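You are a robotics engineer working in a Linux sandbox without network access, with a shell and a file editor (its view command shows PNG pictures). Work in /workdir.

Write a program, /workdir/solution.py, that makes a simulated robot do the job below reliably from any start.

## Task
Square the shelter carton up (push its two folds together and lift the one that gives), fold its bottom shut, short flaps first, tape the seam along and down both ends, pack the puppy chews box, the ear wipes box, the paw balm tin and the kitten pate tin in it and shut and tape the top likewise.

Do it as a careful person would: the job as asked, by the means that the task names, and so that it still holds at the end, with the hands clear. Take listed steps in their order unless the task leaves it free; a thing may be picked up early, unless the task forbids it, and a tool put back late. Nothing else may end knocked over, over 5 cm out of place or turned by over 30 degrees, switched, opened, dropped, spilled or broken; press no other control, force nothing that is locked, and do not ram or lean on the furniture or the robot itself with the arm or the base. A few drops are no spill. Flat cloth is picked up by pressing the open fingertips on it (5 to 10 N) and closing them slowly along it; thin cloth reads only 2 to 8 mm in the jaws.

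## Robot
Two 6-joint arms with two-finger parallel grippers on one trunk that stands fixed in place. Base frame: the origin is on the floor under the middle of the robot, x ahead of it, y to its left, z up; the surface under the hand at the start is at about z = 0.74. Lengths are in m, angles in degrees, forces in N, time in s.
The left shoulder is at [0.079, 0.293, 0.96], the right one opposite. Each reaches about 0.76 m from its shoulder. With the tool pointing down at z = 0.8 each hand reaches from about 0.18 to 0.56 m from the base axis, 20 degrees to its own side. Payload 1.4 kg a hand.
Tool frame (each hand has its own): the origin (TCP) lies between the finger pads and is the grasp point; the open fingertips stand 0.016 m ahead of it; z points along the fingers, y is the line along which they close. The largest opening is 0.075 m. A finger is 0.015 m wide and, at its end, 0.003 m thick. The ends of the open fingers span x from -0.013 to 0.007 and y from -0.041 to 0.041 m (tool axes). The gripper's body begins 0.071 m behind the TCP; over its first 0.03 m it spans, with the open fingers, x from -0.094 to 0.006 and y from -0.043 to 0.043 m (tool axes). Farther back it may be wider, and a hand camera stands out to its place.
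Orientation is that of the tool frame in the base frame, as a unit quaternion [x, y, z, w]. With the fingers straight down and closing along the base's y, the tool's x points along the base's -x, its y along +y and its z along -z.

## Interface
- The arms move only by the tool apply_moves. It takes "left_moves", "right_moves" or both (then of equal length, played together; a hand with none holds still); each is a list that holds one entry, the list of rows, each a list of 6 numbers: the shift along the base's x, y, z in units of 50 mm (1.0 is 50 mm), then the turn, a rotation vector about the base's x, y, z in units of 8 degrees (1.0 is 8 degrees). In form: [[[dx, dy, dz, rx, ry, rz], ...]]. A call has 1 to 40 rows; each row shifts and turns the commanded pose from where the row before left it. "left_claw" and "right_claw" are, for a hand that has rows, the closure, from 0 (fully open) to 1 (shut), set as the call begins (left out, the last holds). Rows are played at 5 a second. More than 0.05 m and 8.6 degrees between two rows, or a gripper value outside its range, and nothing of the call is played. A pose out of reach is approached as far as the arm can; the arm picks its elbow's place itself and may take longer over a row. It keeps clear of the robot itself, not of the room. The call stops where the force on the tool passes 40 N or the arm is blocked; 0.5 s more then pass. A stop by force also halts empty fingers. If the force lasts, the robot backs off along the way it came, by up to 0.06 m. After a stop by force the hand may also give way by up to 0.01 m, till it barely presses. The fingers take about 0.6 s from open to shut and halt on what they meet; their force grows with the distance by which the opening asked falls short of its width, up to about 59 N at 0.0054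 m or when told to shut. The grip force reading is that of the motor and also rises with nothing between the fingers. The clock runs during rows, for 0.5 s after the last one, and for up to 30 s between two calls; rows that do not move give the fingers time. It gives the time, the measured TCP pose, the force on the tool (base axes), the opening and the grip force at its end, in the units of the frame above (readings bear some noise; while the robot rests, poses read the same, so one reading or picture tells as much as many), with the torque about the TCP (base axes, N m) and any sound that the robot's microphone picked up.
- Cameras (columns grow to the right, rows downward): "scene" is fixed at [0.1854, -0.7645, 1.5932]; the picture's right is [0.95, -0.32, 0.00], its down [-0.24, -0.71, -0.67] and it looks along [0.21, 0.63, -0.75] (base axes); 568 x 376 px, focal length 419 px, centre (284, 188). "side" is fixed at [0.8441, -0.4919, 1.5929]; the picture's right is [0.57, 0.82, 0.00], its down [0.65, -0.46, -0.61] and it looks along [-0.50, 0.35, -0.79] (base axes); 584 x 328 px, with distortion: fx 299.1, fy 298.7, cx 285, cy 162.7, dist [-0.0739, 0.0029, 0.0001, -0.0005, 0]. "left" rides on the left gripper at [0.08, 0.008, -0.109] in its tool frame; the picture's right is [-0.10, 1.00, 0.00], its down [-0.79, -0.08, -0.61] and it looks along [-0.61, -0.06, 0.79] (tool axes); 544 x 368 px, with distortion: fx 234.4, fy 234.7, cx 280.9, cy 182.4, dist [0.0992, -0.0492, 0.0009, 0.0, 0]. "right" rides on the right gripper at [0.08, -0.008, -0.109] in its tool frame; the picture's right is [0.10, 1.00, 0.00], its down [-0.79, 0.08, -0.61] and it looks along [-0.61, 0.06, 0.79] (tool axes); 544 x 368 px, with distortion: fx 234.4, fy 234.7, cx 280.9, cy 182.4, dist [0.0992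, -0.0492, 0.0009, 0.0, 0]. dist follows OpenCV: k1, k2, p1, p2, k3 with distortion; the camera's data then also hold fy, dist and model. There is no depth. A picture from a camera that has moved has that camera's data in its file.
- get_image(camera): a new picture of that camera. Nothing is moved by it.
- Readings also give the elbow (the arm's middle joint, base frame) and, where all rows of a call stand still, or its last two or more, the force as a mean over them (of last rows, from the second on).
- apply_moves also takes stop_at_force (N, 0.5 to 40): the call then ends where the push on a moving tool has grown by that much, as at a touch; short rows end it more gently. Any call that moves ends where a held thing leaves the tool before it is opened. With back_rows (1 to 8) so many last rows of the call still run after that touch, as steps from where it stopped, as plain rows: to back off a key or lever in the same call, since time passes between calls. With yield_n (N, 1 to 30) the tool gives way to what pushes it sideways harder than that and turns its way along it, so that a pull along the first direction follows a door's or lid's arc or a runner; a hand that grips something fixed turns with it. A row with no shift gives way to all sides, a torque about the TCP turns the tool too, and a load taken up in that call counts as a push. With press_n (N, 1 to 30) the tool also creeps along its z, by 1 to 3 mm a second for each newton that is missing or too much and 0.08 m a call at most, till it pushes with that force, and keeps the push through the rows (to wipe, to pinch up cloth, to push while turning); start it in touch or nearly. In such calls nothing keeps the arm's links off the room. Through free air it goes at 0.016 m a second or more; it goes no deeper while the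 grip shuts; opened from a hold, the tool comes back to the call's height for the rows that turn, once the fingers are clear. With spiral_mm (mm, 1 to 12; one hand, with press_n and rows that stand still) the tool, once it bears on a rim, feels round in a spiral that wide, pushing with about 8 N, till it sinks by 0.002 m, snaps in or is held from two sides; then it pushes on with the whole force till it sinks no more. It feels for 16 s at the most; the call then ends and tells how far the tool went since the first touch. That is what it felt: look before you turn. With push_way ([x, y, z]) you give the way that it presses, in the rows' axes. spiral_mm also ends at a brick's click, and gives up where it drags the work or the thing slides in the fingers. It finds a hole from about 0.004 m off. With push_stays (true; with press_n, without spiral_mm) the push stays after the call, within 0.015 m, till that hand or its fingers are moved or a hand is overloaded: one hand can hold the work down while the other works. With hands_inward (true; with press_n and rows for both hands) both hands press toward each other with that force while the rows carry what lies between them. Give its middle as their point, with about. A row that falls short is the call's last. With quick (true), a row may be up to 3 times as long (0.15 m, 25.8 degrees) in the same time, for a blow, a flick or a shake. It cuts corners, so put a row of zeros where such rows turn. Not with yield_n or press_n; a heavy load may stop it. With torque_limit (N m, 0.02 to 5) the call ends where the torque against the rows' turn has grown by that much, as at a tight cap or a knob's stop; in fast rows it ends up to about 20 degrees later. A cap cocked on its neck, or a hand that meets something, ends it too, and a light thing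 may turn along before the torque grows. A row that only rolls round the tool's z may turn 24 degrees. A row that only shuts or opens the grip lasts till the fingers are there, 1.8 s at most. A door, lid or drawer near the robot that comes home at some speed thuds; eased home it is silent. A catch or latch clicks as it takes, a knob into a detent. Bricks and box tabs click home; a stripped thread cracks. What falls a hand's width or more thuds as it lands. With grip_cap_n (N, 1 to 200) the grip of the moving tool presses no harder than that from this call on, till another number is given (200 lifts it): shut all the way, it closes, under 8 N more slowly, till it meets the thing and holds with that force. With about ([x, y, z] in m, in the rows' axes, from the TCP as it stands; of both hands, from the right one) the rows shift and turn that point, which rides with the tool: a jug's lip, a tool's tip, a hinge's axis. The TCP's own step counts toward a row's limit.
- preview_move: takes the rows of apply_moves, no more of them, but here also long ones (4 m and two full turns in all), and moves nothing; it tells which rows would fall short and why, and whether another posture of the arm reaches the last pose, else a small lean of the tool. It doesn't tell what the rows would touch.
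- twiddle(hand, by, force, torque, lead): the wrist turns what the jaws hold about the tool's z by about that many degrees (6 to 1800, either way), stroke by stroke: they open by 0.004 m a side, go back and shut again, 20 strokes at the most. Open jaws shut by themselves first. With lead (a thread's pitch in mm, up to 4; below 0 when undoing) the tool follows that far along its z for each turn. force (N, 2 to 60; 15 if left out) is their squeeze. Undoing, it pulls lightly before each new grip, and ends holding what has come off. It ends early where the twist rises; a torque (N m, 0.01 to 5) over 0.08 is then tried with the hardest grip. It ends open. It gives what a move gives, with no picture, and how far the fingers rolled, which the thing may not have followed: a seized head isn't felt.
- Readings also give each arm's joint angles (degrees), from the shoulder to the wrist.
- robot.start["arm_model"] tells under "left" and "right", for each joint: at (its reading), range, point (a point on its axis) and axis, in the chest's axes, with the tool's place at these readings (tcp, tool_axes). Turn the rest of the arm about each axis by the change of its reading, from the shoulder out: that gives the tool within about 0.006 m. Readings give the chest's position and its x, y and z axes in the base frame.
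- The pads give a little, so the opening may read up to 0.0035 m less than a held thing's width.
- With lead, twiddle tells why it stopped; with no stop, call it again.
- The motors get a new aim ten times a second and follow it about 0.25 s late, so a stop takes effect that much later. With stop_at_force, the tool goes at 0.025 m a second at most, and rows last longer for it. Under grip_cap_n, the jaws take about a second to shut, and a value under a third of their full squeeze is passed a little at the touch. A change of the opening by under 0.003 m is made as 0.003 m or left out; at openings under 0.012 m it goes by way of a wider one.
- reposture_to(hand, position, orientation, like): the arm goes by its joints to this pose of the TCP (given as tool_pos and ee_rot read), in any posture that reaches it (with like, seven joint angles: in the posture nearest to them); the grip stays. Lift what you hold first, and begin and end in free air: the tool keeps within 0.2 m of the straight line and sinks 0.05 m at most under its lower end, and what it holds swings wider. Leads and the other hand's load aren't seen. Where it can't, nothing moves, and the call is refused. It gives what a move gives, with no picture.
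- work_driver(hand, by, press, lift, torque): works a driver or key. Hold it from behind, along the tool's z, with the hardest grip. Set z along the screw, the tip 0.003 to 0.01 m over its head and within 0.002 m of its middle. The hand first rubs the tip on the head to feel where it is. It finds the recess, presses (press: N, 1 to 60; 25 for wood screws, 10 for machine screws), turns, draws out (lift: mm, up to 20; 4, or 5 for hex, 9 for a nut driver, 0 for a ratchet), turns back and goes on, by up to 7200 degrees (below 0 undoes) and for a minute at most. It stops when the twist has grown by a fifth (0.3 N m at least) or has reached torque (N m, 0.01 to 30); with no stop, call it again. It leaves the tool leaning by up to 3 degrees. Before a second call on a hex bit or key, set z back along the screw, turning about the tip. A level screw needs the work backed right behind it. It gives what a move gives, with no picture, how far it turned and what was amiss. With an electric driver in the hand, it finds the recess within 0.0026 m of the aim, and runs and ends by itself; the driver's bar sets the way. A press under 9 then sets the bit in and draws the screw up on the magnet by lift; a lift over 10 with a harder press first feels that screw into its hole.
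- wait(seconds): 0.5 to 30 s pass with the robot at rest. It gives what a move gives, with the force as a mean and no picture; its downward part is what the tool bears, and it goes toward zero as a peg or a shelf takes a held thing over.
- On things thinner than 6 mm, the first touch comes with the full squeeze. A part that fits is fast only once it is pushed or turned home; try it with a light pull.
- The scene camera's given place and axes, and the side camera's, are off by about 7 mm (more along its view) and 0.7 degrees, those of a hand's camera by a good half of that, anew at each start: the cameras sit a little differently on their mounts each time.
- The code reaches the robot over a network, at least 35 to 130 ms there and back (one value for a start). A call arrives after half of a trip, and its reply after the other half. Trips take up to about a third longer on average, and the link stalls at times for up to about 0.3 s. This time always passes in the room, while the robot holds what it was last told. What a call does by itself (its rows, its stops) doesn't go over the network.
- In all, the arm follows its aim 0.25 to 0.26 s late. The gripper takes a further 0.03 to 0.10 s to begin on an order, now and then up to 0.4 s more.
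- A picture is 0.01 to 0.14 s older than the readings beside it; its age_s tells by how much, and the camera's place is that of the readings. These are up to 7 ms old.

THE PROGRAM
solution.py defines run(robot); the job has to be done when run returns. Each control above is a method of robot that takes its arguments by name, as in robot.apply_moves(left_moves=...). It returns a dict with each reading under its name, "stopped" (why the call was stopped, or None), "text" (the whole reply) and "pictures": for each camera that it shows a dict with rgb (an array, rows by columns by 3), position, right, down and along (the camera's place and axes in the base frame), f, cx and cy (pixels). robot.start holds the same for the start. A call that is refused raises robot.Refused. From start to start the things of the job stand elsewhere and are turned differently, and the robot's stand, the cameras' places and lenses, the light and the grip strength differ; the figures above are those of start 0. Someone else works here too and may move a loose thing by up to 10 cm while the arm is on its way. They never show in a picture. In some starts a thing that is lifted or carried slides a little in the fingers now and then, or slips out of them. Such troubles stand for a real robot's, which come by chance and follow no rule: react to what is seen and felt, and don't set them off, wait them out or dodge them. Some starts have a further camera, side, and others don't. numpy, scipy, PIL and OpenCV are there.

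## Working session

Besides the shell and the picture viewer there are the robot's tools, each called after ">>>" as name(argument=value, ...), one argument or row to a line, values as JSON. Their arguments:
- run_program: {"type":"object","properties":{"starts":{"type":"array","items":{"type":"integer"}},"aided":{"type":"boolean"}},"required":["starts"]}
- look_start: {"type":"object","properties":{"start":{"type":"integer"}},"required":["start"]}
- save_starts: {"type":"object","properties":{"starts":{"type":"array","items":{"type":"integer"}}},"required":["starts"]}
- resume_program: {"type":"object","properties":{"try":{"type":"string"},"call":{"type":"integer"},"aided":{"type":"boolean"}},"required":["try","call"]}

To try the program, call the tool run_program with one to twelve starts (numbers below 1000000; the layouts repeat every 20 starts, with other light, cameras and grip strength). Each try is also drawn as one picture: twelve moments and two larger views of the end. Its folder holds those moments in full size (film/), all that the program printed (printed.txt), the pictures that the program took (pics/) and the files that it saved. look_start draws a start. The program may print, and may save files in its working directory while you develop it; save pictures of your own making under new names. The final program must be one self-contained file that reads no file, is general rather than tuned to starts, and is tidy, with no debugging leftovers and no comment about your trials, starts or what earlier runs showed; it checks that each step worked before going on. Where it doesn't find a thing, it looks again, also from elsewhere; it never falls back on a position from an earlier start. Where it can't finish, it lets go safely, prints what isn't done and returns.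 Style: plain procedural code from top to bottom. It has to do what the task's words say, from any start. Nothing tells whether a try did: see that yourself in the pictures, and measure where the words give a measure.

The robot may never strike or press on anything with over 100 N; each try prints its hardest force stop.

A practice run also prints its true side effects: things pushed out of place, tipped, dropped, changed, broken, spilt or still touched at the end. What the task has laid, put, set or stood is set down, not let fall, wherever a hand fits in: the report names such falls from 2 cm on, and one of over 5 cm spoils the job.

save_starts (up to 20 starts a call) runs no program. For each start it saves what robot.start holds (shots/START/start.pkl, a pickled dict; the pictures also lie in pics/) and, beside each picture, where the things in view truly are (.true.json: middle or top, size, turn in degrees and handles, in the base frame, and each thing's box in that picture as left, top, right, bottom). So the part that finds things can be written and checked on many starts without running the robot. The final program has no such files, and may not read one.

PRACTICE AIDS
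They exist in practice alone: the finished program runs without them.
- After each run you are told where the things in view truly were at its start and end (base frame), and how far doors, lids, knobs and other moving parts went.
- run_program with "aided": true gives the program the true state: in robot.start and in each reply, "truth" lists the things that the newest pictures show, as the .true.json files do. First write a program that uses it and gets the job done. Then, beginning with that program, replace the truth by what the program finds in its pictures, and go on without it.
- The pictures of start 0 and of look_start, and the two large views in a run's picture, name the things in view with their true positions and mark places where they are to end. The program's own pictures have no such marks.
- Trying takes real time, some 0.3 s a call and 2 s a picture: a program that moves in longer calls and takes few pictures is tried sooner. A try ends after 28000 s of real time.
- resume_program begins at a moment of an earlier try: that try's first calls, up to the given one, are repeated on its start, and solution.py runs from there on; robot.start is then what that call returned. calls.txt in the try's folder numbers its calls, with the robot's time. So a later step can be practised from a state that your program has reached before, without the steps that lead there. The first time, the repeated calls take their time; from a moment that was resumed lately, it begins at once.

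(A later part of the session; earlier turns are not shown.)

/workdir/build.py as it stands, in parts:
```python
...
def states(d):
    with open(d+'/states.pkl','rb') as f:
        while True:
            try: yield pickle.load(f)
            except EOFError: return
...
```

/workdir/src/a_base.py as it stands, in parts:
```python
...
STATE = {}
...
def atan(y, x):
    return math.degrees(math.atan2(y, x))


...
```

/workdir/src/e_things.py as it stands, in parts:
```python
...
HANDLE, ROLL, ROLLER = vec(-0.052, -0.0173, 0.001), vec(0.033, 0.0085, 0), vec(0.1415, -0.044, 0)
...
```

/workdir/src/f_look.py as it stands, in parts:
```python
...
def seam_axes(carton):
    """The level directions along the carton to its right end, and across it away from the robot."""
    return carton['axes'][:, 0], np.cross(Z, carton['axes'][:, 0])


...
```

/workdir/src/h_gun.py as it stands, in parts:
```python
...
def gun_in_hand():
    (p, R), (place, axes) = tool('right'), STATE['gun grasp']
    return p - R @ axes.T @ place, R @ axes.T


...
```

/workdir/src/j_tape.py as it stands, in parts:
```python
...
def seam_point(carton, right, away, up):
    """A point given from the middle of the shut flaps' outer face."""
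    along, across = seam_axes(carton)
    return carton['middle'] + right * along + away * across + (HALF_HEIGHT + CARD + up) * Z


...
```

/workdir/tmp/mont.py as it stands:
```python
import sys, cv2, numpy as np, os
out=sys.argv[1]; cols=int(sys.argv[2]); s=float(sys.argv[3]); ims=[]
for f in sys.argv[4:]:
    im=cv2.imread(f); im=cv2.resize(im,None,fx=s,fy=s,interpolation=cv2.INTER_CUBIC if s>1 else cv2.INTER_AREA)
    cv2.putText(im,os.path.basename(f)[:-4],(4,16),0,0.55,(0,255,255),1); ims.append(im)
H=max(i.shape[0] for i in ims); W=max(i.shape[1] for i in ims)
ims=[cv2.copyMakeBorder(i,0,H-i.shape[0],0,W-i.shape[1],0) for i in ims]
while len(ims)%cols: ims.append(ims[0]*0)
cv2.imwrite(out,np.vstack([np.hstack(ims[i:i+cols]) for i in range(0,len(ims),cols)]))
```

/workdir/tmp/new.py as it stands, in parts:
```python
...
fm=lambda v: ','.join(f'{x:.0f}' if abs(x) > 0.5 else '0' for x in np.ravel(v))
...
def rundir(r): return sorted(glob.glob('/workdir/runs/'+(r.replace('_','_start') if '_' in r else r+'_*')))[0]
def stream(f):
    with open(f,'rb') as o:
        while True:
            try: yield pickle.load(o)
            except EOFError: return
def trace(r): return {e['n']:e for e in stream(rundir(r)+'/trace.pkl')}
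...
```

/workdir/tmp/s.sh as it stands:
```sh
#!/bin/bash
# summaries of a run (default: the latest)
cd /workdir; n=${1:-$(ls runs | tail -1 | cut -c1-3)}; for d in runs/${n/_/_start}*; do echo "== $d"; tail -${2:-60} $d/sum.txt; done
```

>>> resume_program(
  try="051_start13",
  call=77,
  aided=true,
)

```text
start 13: the program ran to its end; ended at 382 s after 91 calls; force stops 0; side effects: none; picture: runs/059_start13/film.png
truly, at the start (base frame, m): shelter carton middle [0.405, -0.136, 0.742], turned -86.0 degrees; puppy chews box middle [0.353, 0.031, 0.757], turned -100.0 degrees; shelter carton inside top [0.361, -0.139, 0.818], turned -86.0 degrees; ear wipes box middle [0.434, 0.219, 0.753], turned -98.0 degrees; paw balm tin middle [0.369, 0.136, 0.755], turned 14.0 degrees; kitten pate tin middle [0.464, 0.13, 0.757], turned -68.0 degrees; shelter carton left bottom flap middle [0.318, -0.107, 0.748], turned to 0.0 degrees (shut 90.0, open 0.0); shelter carton front bottom flap middle [0.317, -0.142, 0.742], turned to 0.0 degrees (shut 90.0, open 0.0); shelter carton left wall middle [0.403, -0.101, 0.748], turned to 2.0 degrees (shut 90.0, open 0.0); keeper cap middle [0.291, 0.468, 0.749], turned -93.0 degrees; treat tube middle [0.278, 0.326, 0.781], turned -83.0 degrees; shelter carton back bottom flap middle [0.327, -0.292, 0.751], turned to 0.0 degrees (shut 90.0, open 0.0); shelter carton left top flap middle [0.487, -0.095, 0.748], turned to 0.0 degrees (shut 90.0, open 0.0); shelter carton front top flap middle [0.494, -0.13, 0.742], turned to 0.0 degrees (shut 90.0, open 0.0); treat tube middle [0.388, 0.329, 0.781], turned -80.0 degrees; shelter carton back wall middle [0.415, -0.286, 0.751], turned to 178.0 degrees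 (shut 90.0, open 0.0)
truly, at the end (base frame, m): shelter carton middle [0.352, -0.211, 0.866], turned -53.0 degrees; puppy chews box middle [0.353, 0.031, 0.757], turned -100.0 degrees; shelter carton inside top [0.413, -0.165, 0.911], turned -53.0 degrees; ear wipes box middle [0.434, 0.219, 0.753], turned -98.0 degrees; paw balm tin middle [0.369, 0.136, 0.755], turned 14.0 degrees; kitten pate tin middle [0.464, 0.13, 0.757], turned -68.0 degrees; shelter carton left bottom flap middle [0.368, -0.106, 0.913], turned to 90.0 degrees (shut 90.0, open 0.0); shelter carton front bottom flap middle [0.382, -0.188, 0.917], turned to 90.3 degrees (shut 90.0, open 0.0); shelter carton left wall middle [0.345, -0.076, 0.866], turned to 89.7 degrees (shut 90.0, open 0.0); shelter carton back bottom flap middle [0.444, -0.142, 0.917], turned to 90.3 degrees (shut 90.0, open 0.0); shelter carton right bottom flap middle [0.458, -0.223, 0.913], turned to 90.0 degrees (shut 90.0, open 0.0); shelter carton back wall middle [0.474, -0.118, 0.866], turned to 90.3 degrees (shut 90.0, open 0.0); shelter carton right wall middle [0.481, -0.254, 0.866], turned to 89.7 degrees (shut 90.0, open 0.0); shelter carton left top flap middle [0.345, -0.076, 0.782], turned to -0.0 degrees (shut 90.0, open 0.0); shelter carton front top flap middle [0.352, -0.211, 0.778], turned to 0.3 degrees (shut 90.0, open 0.0); shelter carton right top flap middle [0.481, -0.254, 0.782], turned to 0.0 degrees (shut 90.0, open 0.0)
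truly, parts that move: shelter carton left bottom flap turns from 90 (shut) to 0 (open) degrees: 0 at the start, 0 to 155.3 on the way, 90 at the end; shelter carton front bottom flap turns from 90 (shut) to 0 (open) degrees: 0 at the start, 0 to 90.4 on the way, 90.3 at the end; shelter carton left wall turns from 90 (shut) to 0 (open) degrees: 2 at the start, 2 to 90.2 on the way, 89.7 at the end; shelter carton back bottom flap turns from 90 (shut) to 0 (open) degrees: 0 at the start, 0 to 90.3 on the way, 90.3 at the end; shelter carton left top flap turns from 90 (shut) to 0 (open) degrees: 0 at the start, 0 to 0 on the way, -0 at the end; shelter carton front top flap turns from 90 (shut) to 0 (open) degrees: 0 at the start, -0.2 to 0.5 on the way, 0.3 at the end; shelter carton back wall turns from 90 (shut) to 0 (open) degrees: 178 at the start, 89.8 to 178 on the way, 90.3 at the end; shelter carton right bottom flap turns from 90 (shut) to 0 (open) degrees: -0 at the start, -0 to 154.9 on the way, 90 at the end
```

```bash
cd /workdir && tmp/s.sh
```

```text
== runs/059_start13
5 stand the carton bottom up @77 t149
   88 look 0.80 err -1,-3,0 y0 s-0 f1,0,1,-1 TRUE C 411,-167,866 y4 p-90 r-0 s89 b0,0,0,0 t0,0,0,0
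6 fold the short bottom flaps @88 t176
   97 look 0.72 err 0,-2,0 y-0 s-0 f1,-1,-2,-1 TRUE C 410,-167,866 y4 p-90 r0 s88 b0,0,87,86 t0,0,0,0
7 fold the long bottom flaps @97 t200
   106 look 0.75 err -2,-5,1 y0 s1 f2,-1,-1,1 TRUE C 407,-167,866 y1 p-90 r-0 s88 b48,47,88,88 t0,1,0,0
8 turn the seam toward the gun @106 t228
   117 look 0.82 err 0,-2,1 y-0 s1 f1,1,1,2 TRUE C 413,-167,866 y37 p-90 r-0 s90 b47,47,87,87 t0,1,0,0
9 tape the bottom @117 t261
   119 spot gun 0.75 err 0,-6 a1
   !153 tape_seam heard: snap
   168 look 0.75 err -2,-2,1 y0 s1 f-2,4,-2,1 TRUE C 413,-165,866 y37 p-90 r0 s90 b90,90,90,90 t0,1,0,0
END @168 t381
```

```bash
cd /workdir && cp -r src bak/src_02; python3 tmp/mont.py tmp/a.png 2 1 runs/059_start13/s16[57]*.png; grep -v travel runs/059_start13/log.txt | sed -n '/^## 9/,$p' | sed 's/ t0,.*//; s/ p-90 r-\?0//' | grep -v "heard: rip" | sed -n '6,42p'
```

```text
124 tape_seam |r 432,-634,825 F0,0,-4
126 hold_flaps |l 357,-95,946 F0,-1,3 | C 412,-167,866 y37 s90 b58,57,88,88
127 hold_flaps |l 356,-94,931 F0,0,8 w56 | C 412,-167,866 y37 s90 b78,76,89,89
128 hold_flaps |l 355,-92,919 F0,0,13 w37 | C 412,-166,866 y37 s90 b90,90,90,90
129 hold_flaps |l 355,-93,917 F-2,2,18 w31 | C 414,-166,866 y37 s90 b90,90,90,90
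131 tape_seam |r 524,-296,1052 F4,-5,-3 | C 414,-166,865 y37 s90 b90,90,90,90
132 tape_seam |r 521,-294,1091 F4,-5,-4 | C 411,-162,869 y37 p-90 r2 s90 b90,90,90,90
133 tape_seam |r 521,-294,1095 F3,-5,-6
134 tape_seam |r 521,-294,1098 F3,-4,-5
135 tape_seam |r 521,-294,1100 F3,-5,-5
136 tape_seam |r 522,-294,1103 F2,-5,-5
137 tape_seam |r 521,-294,1105 F4,-5,-4 | C 411,-162,870 y37 p-90 r2 s90 b90,90,90,90
138 tape_seam |r 497,-269,1106 F0,0,-3 | C 413,-164,866 y37 s90 b90,90,90,90
139 tape_seam |r 425,-168,1117 F2,0,2
   !139 tape_seam heard: snap, rip
140 tape_seam |l 354,-92,937 F-1,0,0
141 tape_seam |l 306,-29,978 F1,0,0
143 tape_seam |r 330,-39,1103 F0,0,4 | C 412,-165,866 y37 s90 b90,90,90,90
145 tape_seam |l 416,-87,916 F1,-1,14 | C 412,-165,865 y37 s90 b90,90,90,90
146 tape_seam |l 415,-87,916 F1,-1,13 |r 279,27,1075 F2,0,-3 | C 412,-165,866 y37 s90 b90,90,90,90
147 tape_seam |l 415,-87,916 F2,-2,12 |r 276,28,1066 F0,0,-4
148 tape_seam |l 415,-86,916 F0,-2,12 |r 275,26,1065 F0,-1,-4
149 tape_seam |l 414,-86,916 F2,-3,13 |r 273,28,1062 F-1,0,-5
150 tape_seam |l 414,-86,916 F2,-5,11 |r 271,32,1061 F-1,1,-4
151 tape_seam |l 414,-86,916 F3,-4,14 |r 268,36,1060 F-3,5,-1
152 tape_seam |l 414,-86,916 F2,-3,13 |r 270,23,1058 F0,0,-3 | C 413,-165,866 y37 s90 b90,90,90,90
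153 tape_seam |l 414,-86,916 F2,-3,14 |r 272,7,1017 F0,1,2
##    !153 tape_seam heard: snap
154 tape_seam |l 415,-89,918 F-2,1,6 |r 263,26,1020 F0,-1,6
155 tape_seam |l 414,-92,959 F0,0,-1
157 tape_seam |r 328,-38,1196 F0,-1,-5
160 lay_gun |r 427,-633,770 F-1,2,-4
161 lay_gun |r 426,-634,756 F0,-1,-2
162 lay_gun |r 426,-633,755 F1,0,0 w63
163 lay_gun |r 426,-632,834 F0,-1,-1
##    168 look 0.75 err -2,-2,1 y0 s1 f-2,4,-2,1 TRUE C 413,-165,866 y37 s90 b90,90,90,90
## END @168 t381
```

View /workdir/tmp/a.png

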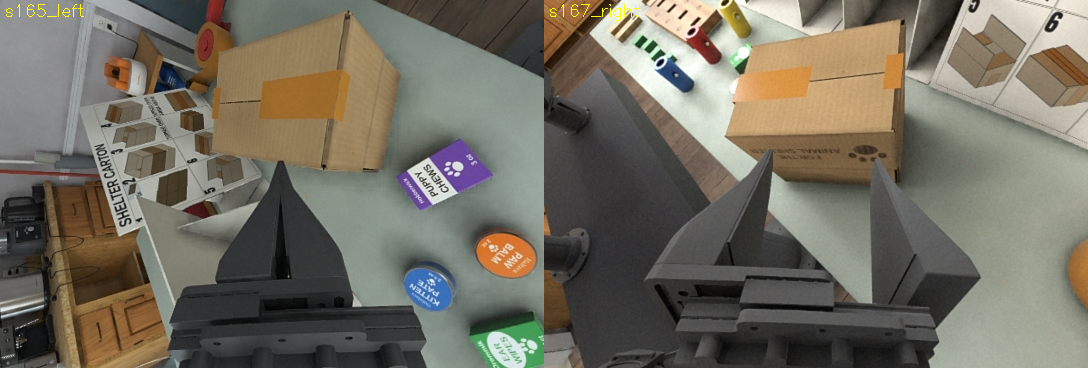

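```bash
cd /workdir && cat > tmp/tp.py <<'EOF'
"""roller log of a run: tp.py RUN first last"""
exec(open('/workdir/tmp/new.py').read())
r=sys.argv[1]; T=trace(r); S={e[0]:e[2] for e in stream(rundir(r)+'/states.pkl')}
for n in range(int(sys.argv[2]),int(sys.argv[3])+1):
    if n not in S or n not in T or 'right_moves' not in T[n]['k']: continue
    STATE.clear(); STATE.update(S[n],reading=T[n]['r']); p,R=gun_in_hand(); u,v=seam_axes(STATE['carton']); B=np.array([u,v,Z])
    t=[t for t in T[n]['r'].get('truth') or [] if 'gun' in t['name']]; F=-(np.array(T[n]['r']['right_contact_force'])+3.6*Z)
    o=f"{n} rol {fm(B@(p+R@ROLLER-seam_point(STATE['carton'],0,0,0))*1000)} lean {atan(R[:,0]@u,-R[2,0]):.0f} F {fm(B@F)} {T[n]['r'].get('heard') or ''}"
    if t: o+=f" | gun err {fm(R.T@(np.array(t[0]['centre'])-p)*1000)}"
    print(o)
EOF
python3 tmp/tp.py 059 121 162; python3 - <<'EOF'
exec(open('/workdir/tmp/new.py').read())
for n in (123,131,143): print([t for t in trace('059')[n]['r']['truth'] if 'gun' in t['name']])
EOF
```

```text
121 rol 329,-388,-299 lean -10 F 2,0,-4  | gun err -87,-42,-41
122 rol 329,-387,-300 lean -10 F 1,1,-4  | gun err -87,-39,-41
123 rol 446,-89,-139 lean 90 F -1,0,2  | gun err 4,6,0
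124 rol 448,-89,-82 lean 90 F 0,0,1  | gun err 3,6,0
130 rol 166,-1,-43 lean -5 F -1,0,0  | gun err 0,-4,2
131 rol 125,-2,-52 lean -5 F -7,0,-1 rip | gun err -2,2,4
132 rol 119,-3,-12 lean -6 F -6,0,0 rip | gun err -2,2,4
133 rol 120,-3,-9 lean -6 F -6,1,2  | gun err -1,1,5
134 rol 120,-3,-6 lean -6 F -5,0,2  | gun err -1,1,5
135 rol 120,-4,-4 lean -6 F -6,1,2  | gun err -1,1,4
136 rol 119,-4,0 lean -6 F -5,1,1  | gun err -2,1,5
137 rol 119,-4,2 lean -6 F -7,0,0  | gun err -2,1,4
138 rol 48,-14,17 lean -18 F 0,0,0 rip | gun err 0,-2,4
139 rol -9,-7,9 lean 3 F -2,-2,-6 snap, rip | gun err -2,-3,3
143 rol -72,0,13 lean 34 F 0,0,-8 rip, rip, rip | gun err -2,-3,3
146 rol -130,-1,-1 lean 43 F -1,-2,0 rip | gun err -1,-6,2
147 rol -131,-7,-8 lean 43 F 0,0,1  | gun err -2,-5,2
148 rol -122,-11,-3 lean 46 F 0,1,1  | gun err -2,-6,2
149 rol -119,-12,-1 lean 49 F 1,1,1  | gun err -3,-8,2
150 rol -118,-10,2 lean 51 F 1,0,0  | gun err -4,-8,2
151 rol -115,-9,8 lean 54 F 5,-1,-3 rip | gun err -5,-9,2
152 rol -86,-26,30 lean 63 F 0,0,0  | gun err -4,-7,2
153 rol -59,-43,17 lean 73 F 0,-1,-5 snap | gun err -5,-4,2
154 rol -81,-31,12 lean 70 F -1,1,-10  | gun err -3,-2,3
157 rol -116,-1,91 lean 20 F -1,1,2  | gun err 0,-7,4
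159 rol 445,-91,-82 lean 89 F 2,-1,-1  | gun err 3,6,1
160 rol 443,-91,-138 lean 89 F 2,0,1  | gun err 4,5,1
161 rol 442,-92,-154 lean 86 F -1,0,-2  | gun err 3,4,2
162 rol 443,-92,-154 lean 87 F -1,-1,-3  | gun err 3,4,1
[{'name': 'red tape gun', 'centre': [0.466, -0.592, 0.781], 'size': [0.307, 0.125, 0.058], 'yaw': 25.0, 'tilt': 0, 'foot_top_z': [0.751, 0.81], 'handles': [[0.389, -0.648, 0.78]]}]
[{'name': 'red tape gun', 'centre': [0.519, -0.319, 1.008], 'size': [0.307, 0.125, 0.058], 'yaw': 112.0, 'tilt': 91, 'foot_top_z': [0.85, 1.166], 'handles': [[0.511, -0.311, 1.102]]}]
[{'name': 'red tape gun', 'centre': [0.338, -0.078, 1.075], 'size': [0.307, 0.125, 0.058], 'yaw': -51.0, 'tilt': 91, 'foot_top_z': [0.913, 1.237], 'handles': [[0.296, -0.025, 1.142]]}]
```

```bash
cd /workdir && ls && wc -l src/*
```

```text
__pycache__
bak
build.py
dev
mk.sh
mkr.sh
pics
runs
shots
solution.py
src
start0
tmp
  254 src/a_base.py
  110 src/b_move.py
  224 src/c_see.py
  147 src/d_survey.py
  107 src/e_things.py
  156 src/f_look.py
  147 src/g_goods.py
   82 src/h_gun.py
  324 src/i_carton.py
  119 src/j_tape.py
   34 src/k_run.py
 1704 total
```

```bash
cd /workdir && cat src/a_base.py src/b_move.py
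```

```text
"""Sets the shelter carton up, tapes its bottom, packs the four goods and tapes its top.

Lengths are in metres, angles in degrees. The arms are calibrated against their cameras first; from
then on all poses are true poses in the base frame, and only move() and tool() deal with the readings.
"""
import functools
import itertools
import math

import cv2
import numpy as np
from scipy.spatial.transform import Rotation

X, Y, Z = np.eye(3)
SIDE = {'left': 1.0, 'right': -1.0}
OTHER = {'left': 'right', 'right': 'left'}
TABLE = 0.74
STATE = {}


class Failed(Exception):
    """A step could not be done."""


# ---------------------------------------------------------------- geometry

def vec(*values):
    return np.array(values, float)


def unit(v):
    return v / np.linalg.norm(v, axis=-1, keepdims=True)


def sin(angle):
    return math.sin(math.radians(angle))


def cos(angle):
    return math.cos(math.radians(angle))


def tan(angle):
    return math.tan(math.radians(angle))


def atan(y, x):
    return math.degrees(math.atan2(y, x))


def wrap(angle, period=360):
    return (angle + period / 2) % period - period / 2


def turn(rotation):
    """The matrix of a rotation vector."""
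    return cv2.Rodrigues(np.radians(rotation))[0]


def turn_between(start, end):
    return np.degrees(Rotation.from_matrix(end @ start.T).as_rotvec())


def frame(z, x):
    """Axes whose z is the given one and whose x lies nearest to the given one."""
    z = unit(z)
    x = unit(x - z * (x @ z))
    return np.column_stack([x, np.cross(z, x), z])


def nudged(p, R, change):
    """A pose shifted and turned in its own axes."""
    return p + R @ change[:3], R @ turn(change[3:])


def block(half, middle=0 * Z):
    return middle + half * np.array(list(itertools.product((-1, 1), repeat=3)))


def drum(radius, heights, middle=0 * Z):
    return middle + np.array([(radius * cos(a), radius * sin(a), z) for a in range(0, 360, 15) for z in heights])


def solve(misfit, x, spread, rounds, trust=1.0):
    """Robust least squares for unknowns that are expected within spread of zero."""
    for _ in range(rounds):
        r = misfit(x)
        J = np.stack([(misfit(x + 1e-3 * d) - r) / 1e-3 for d in np.diag(spread)], 1)
        weight = trust / (1 + r * r)
        x = x - spread * np.linalg.solve((J.T * weight) @ J + np.eye(len(x)), J.T @ (weight * r) + x / spread)
    return x


# ---------------------------------------------------------------- arm model

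Q_LOW = vec(-148, -88, 25, -88, 2, -118)
Q_HIGH = vec(173, 118, 175, 88, 178, 118)
UPPER, FORE, FORE_UP, WRIST, HAND, CRANK, FINGER = 0.264, 0.245, 0.06, 0.0739, 0.1664, 0.044, 0.016
SAG = vec(0, 0, 0, 0.45, 0.45, 0.45)
GIVE = vec(0.174, 0.174, 0.143, 4.18, 4.24, 5.21) + SAG


def chain(hand, q):
    """The tool's place and axes at these joint angles, with a point on each joint's axis and that axis."""
    s = SIDE[hand]
    root = vec(0.06, 0.3 * s, 0.96)
    R1 = turn(-s * q[0] * Z)
    R2 = R1 @ turn(q[1] * Y)
    R3 = R2 @ turn(q[2] * Y)
    R4 = R3 @ turn(q[3] * Y)
    R = R4 @ turn(-s * (q[4] - 90) * X) @ turn(-s * q[5] * Z)
    shoulder = root + 0.02 * R1[:, 0]
    elbow = shoulder + UPPER * R2[:, 2]
    wrist = elbow + R3 @ [-FORE_UP, 0, FORE]
    knuckle = wrist + WRIST * R4[:, 2]
    points = np.array([root, shoulder, elbow, wrist, knuckle, knuckle])
    axes = np.array([-s * Z, R1[:, 1], R1[:, 1], R1[:, 1], -s * R4[:, 0], -s * R[:, 2]])
    return knuckle + R @ [CRANK, 0, HAND], R, points, axes


def joints_for(hand, p, R):
    """The joint angles of a tool pose; beyond the arm's length the elbow comes out below its limit."""
    s = SIDE[hand]
    w = p - R @ [CRANK, 0, HAND] - [0.06, 0.3 * s, 0.96]
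    swing = atan(w[1], w[0])
    R = turn(-swing * Z) @ R
    pitch = (atan(R[0, 2], R[2, 2]) + 30) % 360 - 30
    R = turn(-pitch * Y) @ R
    side = atan(-R[1, 2], R[2, 2])
    R = turn(-side * X) @ R
    out, up = math.hypot(w[0], w[1]) - 0.02 - WRIST * sin(pitch), w[2] - WRIST * cos(pitch)
    fore = math.hypot(FORE, FORE_UP)
    stretch = (out * out + up * up - UPPER ** 2 - fore ** 2) / (2 * UPPER * fore)
    bend = math.degrees(math.acos(max(-1.0, min(1.0, stretch))))
    lift = atan(out, up) - atan(fore * sin(bend), UPPER + fore * cos(bend))
    elbow = bend + atan(FORE_UP, FORE)
    return vec(-s * swing, lift, elbow, pitch - lift - elbow, 90 - s * side, -s * atan(R[1, 0], R[0, 0]))


def joint_torques(links, forces):
    """The torques that forces, each given with its point, put on the joints."""
    return sum((links[3] * np.cross(point - links[2], force)).sum(1) for force, point in forces)


def droop(hand, q):
    """How far the wrist's joints sag under the gripper's weight, unseen by the readings."""
    links = chain(hand, q)
    motor = links[2][4] + 0.05 * SIDE[hand] * links[3][4]
    body = links[0] + links[1] @ [-0.04, 0, -0.1]
    return SAG * joint_torques(links, [(-4.6 * Z, motor), (-3.9 * Z, links[2][4]), (-6.9 * Z, body)]) * [1, 1, 1, 1, 1, 0]


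def read_pose(hand, reading):
    return np.array(reading[hand + '_tool_pos']), Rotation.from_quat(reading[hand + '_ee_rot']).as_matrix()


def motor_angles(hand, p, R):
    """The joint readings at which the tool truly has this pose."""
    arm = STATE['arms'][hand]
    q = joints_for(hand, p - arm['shift'], R)
    return q - arm['offsets'] - droop(hand, q)


def true_pose(hand, q):
    """The true pose of the tool at these joint readings."""
    arm = STATE['arms'][hand]
    q = q + arm['offsets']
    p, R = chain(hand, q + droop(hand, q))[:2]
    return p + arm['shift'], R


def tool(hand):
    return true_pose(hand, joints_for(hand, *read_pose(hand, STATE['reading'])))


def fingertip(hand):
    p, R = tool(hand)
    return p + FINGER * R[:, 2]


def opening(hand):
    return STATE['reading'][hand + '_gripper_width']


def margin(q):
    """Degrees left to the nearest joint limit."""
    return min((q - Q_LOW).min(), (Q_HIGH - q).min())


def loaded(hand, p, R, forces):
    """The pose to aim at so that the soft arm stands at p, R while it exerts forces, each at its point."""
    shift = STATE['arms'][hand]['shift']
    q = joints_for(hand, p - shift, R)
    if q[2] < Q_LOW[2]:
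        return p, R
    p, R = chain(hand, q + GIVE * joint_torques(chain(hand, q), forces))[:2]
    return p + shift, R


def touch(hand, point, R, force=0 * Z):
    """The pose to aim at so that the fingertips press at point with this force."""
    return loaded(hand, point - FINGER * R[:, 2], R, [(force, point)])


# ---------------------------------------------------------------- free space

def balls_along(a, b, radius_a, radius_b, count):
    return np.linspace([*a, radius_a], [*b, radius_b], count)


@functools.lru_cache(None)
def hand_balls(width):
    """Balls (x, y, z, radius) that cover the gripper and its camera, in the tool's frame."""
    parts = [balls_along((-0.044, 0, -0.12), (-0.044, 0, -0.166), 0.031, 0.031, 3),
             balls_along((0, 0, -0.125), (0.06, 0, -0.12), 0.008, 0.008, 4), [(0.085, 0, -0.118, 0.02)]]
    for s in (-1, 1):
        end, root = s * (width / 2 + 0.002), s * min(width / 2 + 0.02, 0.05)
        parts += [balls_along((0.001, end, 0.004), (-0.003, root, -0.066), 0.005, 0.009, 6),
                  balls_along((-0.014, end, 0.004), (-0.08, root, -0.066), 0.005, 0.009, 7),
                  balls_along((-0.009, s * 0.028, -0.086), (-0.079, s * 0.028, -0.086), 0.018, 0.018, 4)]
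    return np.vstack(parts)


def placed(balls, p, R):
    return np.column_stack([balls[:, :3] @ R.T + p, balls[:, 3]])


def arm_balls(hand, p, R, width):
    """Balls that cover the whole arm at this tool pose."""
    _, _, (_, shoulder, elbow, wrist, knuckle, _), axes = chain(hand, joints_for(hand, p, R))
    fore = wrist - elbow
    bend = elbow + 0.095 * fore + 0.222 * np.cross(fore, axes[2])
    motor = 0.068 * SIDE[hand] * axes[4]
    return np.vstack([placed(hand_balls(round(width, 2)), p, R),
                      balls_along(shoulder, elbow, 0.04, 0.045, 6)[1:], balls_along(bend, wrist, 0.042, 0.038, 7),
                      balls_along(knuckle + motor / 2, knuckle + motor, 0.036, 0.036, 2)])


def boxes(*items):
    """Boxes, each given by its middle, its axes as rows and its half sizes, gathered into three arrays."""
    return [np.array(part, float) for part in zip(*items)]


def box_gaps(balls, shape):
    """The gap between the balls and each of the boxes."""
    d = np.abs(np.einsum('bkj,nbj->nbk', shape[1], balls[:, None, :3] - shape[0])) - shape[2]
    return (np.linalg.norm(np.maximum(d, 0), axis=2) + np.minimum(d.max(2), 0) - balls[:, None, 3]).min(0)


def ball_gap(a, b):
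    return (np.linalg.norm(a[:, None, :3] - b[:, :3], axis=2) - a[:, None, 3] - b[:, 3]).min()


TRUNK = [((0.045, 0, 0.868), np.eye(3), (0.115, 0.45, 0.025)), ((-0.045, 0, 1.3), np.eye(3), (0.04, 0.04, 0.42))]


# ---------------------------------------------------------------- moving

REST = vec(-55, 0, 85, 70, 90, 0)


def move(ways, step=0.03, swing=7.0, pause=0, claw=None, **options):
    """Leads the hands through their lists of poses, in step with each other; tells whether they got through."""
    aims = {hand: [STATE['aim'][hand]] for hand in ways}
    for hand, way in ways.items():
        for pose in way:
            q = motor_angles(hand, *pose)
            if margin(q) < 0.5:
                raise Failed(f'the {hand} hand cannot reach its next pose')
            aims[hand].append(chain(hand, q)[:2])
    legs = {hand: [np.r_[b[0] - a[0], turn_between(a[1], b[1])] for a, b in zip(way, way[1:])]
            for hand, way in aims.items()}
    rows = {hand: [] for hand in ways}
    for together in zip(*legs.values()):
        count = 1 + int(max(max(np.linalg.norm(leg[:3]) / step, np.linalg.norm(leg[3:]) / swing) for leg in together))
        for hand, leg in zip(legs, together):
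            rows[hand] += [(leg / count / [0.05, 0.05, 0.05, 8, 8, 8]).tolist()] * count
    for hand in ways:
        rows[hand] += [[0.0] * 6] * pause
        if claw is not None:
            options[hand + '_claw'] = claw
    for first in range(0, max(map(len, rows.values())), 40):
        reading = STATE['robot'].apply_moves(**options, **{f'{hand}_moves': [rows[hand][first:first + 40]] for hand in ways})
        STATE['reading'] = reading
        if reading['stopped'] or any('out of reach' in key for key in reading):
            STATE['aim'].update({hand: read_pose(hand, reading) for hand in ways})
            return False
    STATE['aim'].update({hand: way[-1] for hand, way in aims.items()})
    return True


def grip(hand, claw, pause=3, **options):
    move({hand: []}, pause=pause, claw=claw, **options)


def body(hand, p, R):
    """Balls that cover the arm and what it holds."""
    return np.vstack([arm_balls(hand, p, R, opening(hand)), placed(STATE['held'][hand], p, R)])


def route(hand, goal):
    """A free way by the joints from the hand's present aim to a pose."""
    start, end = joints_for(hand, *STATE['aim'][hand]), motor_angles(hand, *goal)
    other, shape = body(OTHER[hand], *tool(OTHER[hand])), boxes(*obstacles())

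    def gaps(q):
        balls = body(hand, *true_pose(hand, q))
        return np.r_[box_gaps(balls, shape), ball_gap(balls, other)]

    def line(corners, pace):
        return np.vstack([np.linspace(a, b, int(np.abs(b - a).max() / pace) + 2)[1:] for a, b in zip(corners, corners[1:])])

    ends = np.minimum(gaps(start), gaps(end))
    dice = np.random.default_rng(0)
    for attempt in range(1500):
        need = np.minimum(ends - 0.004, 0.035 if attempt < 500 else 0.015)
        shares = np.sort(dice.random((min(attempt, 1 + attempt // 300 % 2), 6)), 0)
        corners = start + (end - start) * shares + dice.normal(0, 6 + attempt % 300 / 12, shares.shape)
        corners = [start, *np.clip(corners, Q_LOW + 8, Q_HIGH - 8), end]
        if all((gaps(q) >= need).all() for q in itertools.chain(corners[1:-1], line(corners, 4))):
            return [true_pose(hand, q) for q in line(corners, 11)]
    raise Failed(f'the {hand} hand finds no free way')


def travel(hand, goal, claw=None):
    """Takes a hand through free air to a pose."""
    for _ in range(2):
        if move({hand: route(hand, goal)}, step=0.045, swing=8.4, claw=claw):
            return
        p, R = tool(hand)
        move({hand: [(p + 0.02 * (X + Z), R)]})
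    raise Failed(f'the {hand} hand was stopped on its way')


def rest(hand):
    travel(hand, true_pose(hand, REST))


def ease(hand, poses, width=0.0, things=()):
    """How well a hand can take all these poses: 1 or more with room to spare, below 0 not at all."""
    trunk, others = boxes(*TRUNK), boxes(*STATE['room'], *things)
    worst = np.inf
    for p, R in poses:
        worst = min(worst, margin(motor_angles(hand, p, R)) / 8)
        if worst < 0:
            break
        balls = arm_balls(hand, p, R, width)
        stem = balls[np.linalg.norm(balls[:, :3] - p, axis=1) > 0.05]
        worst = min(worst, box_gaps(balls, trunk).min() / 0.025, box_gaps(stem, others).min() / 0.008)
    return worst


def choose(options, score, what):
    """The first of the options that scores 1, else the best that is possible at all."""
    best, best_score = None, 0.1
    for option in options:
        value = score(option)
        if value >= 1:
            return option
        if value > best_score:
            best, best_score = option, value
    if best is None:
        raise Failed(f'no posture to {what}')
    return best
```

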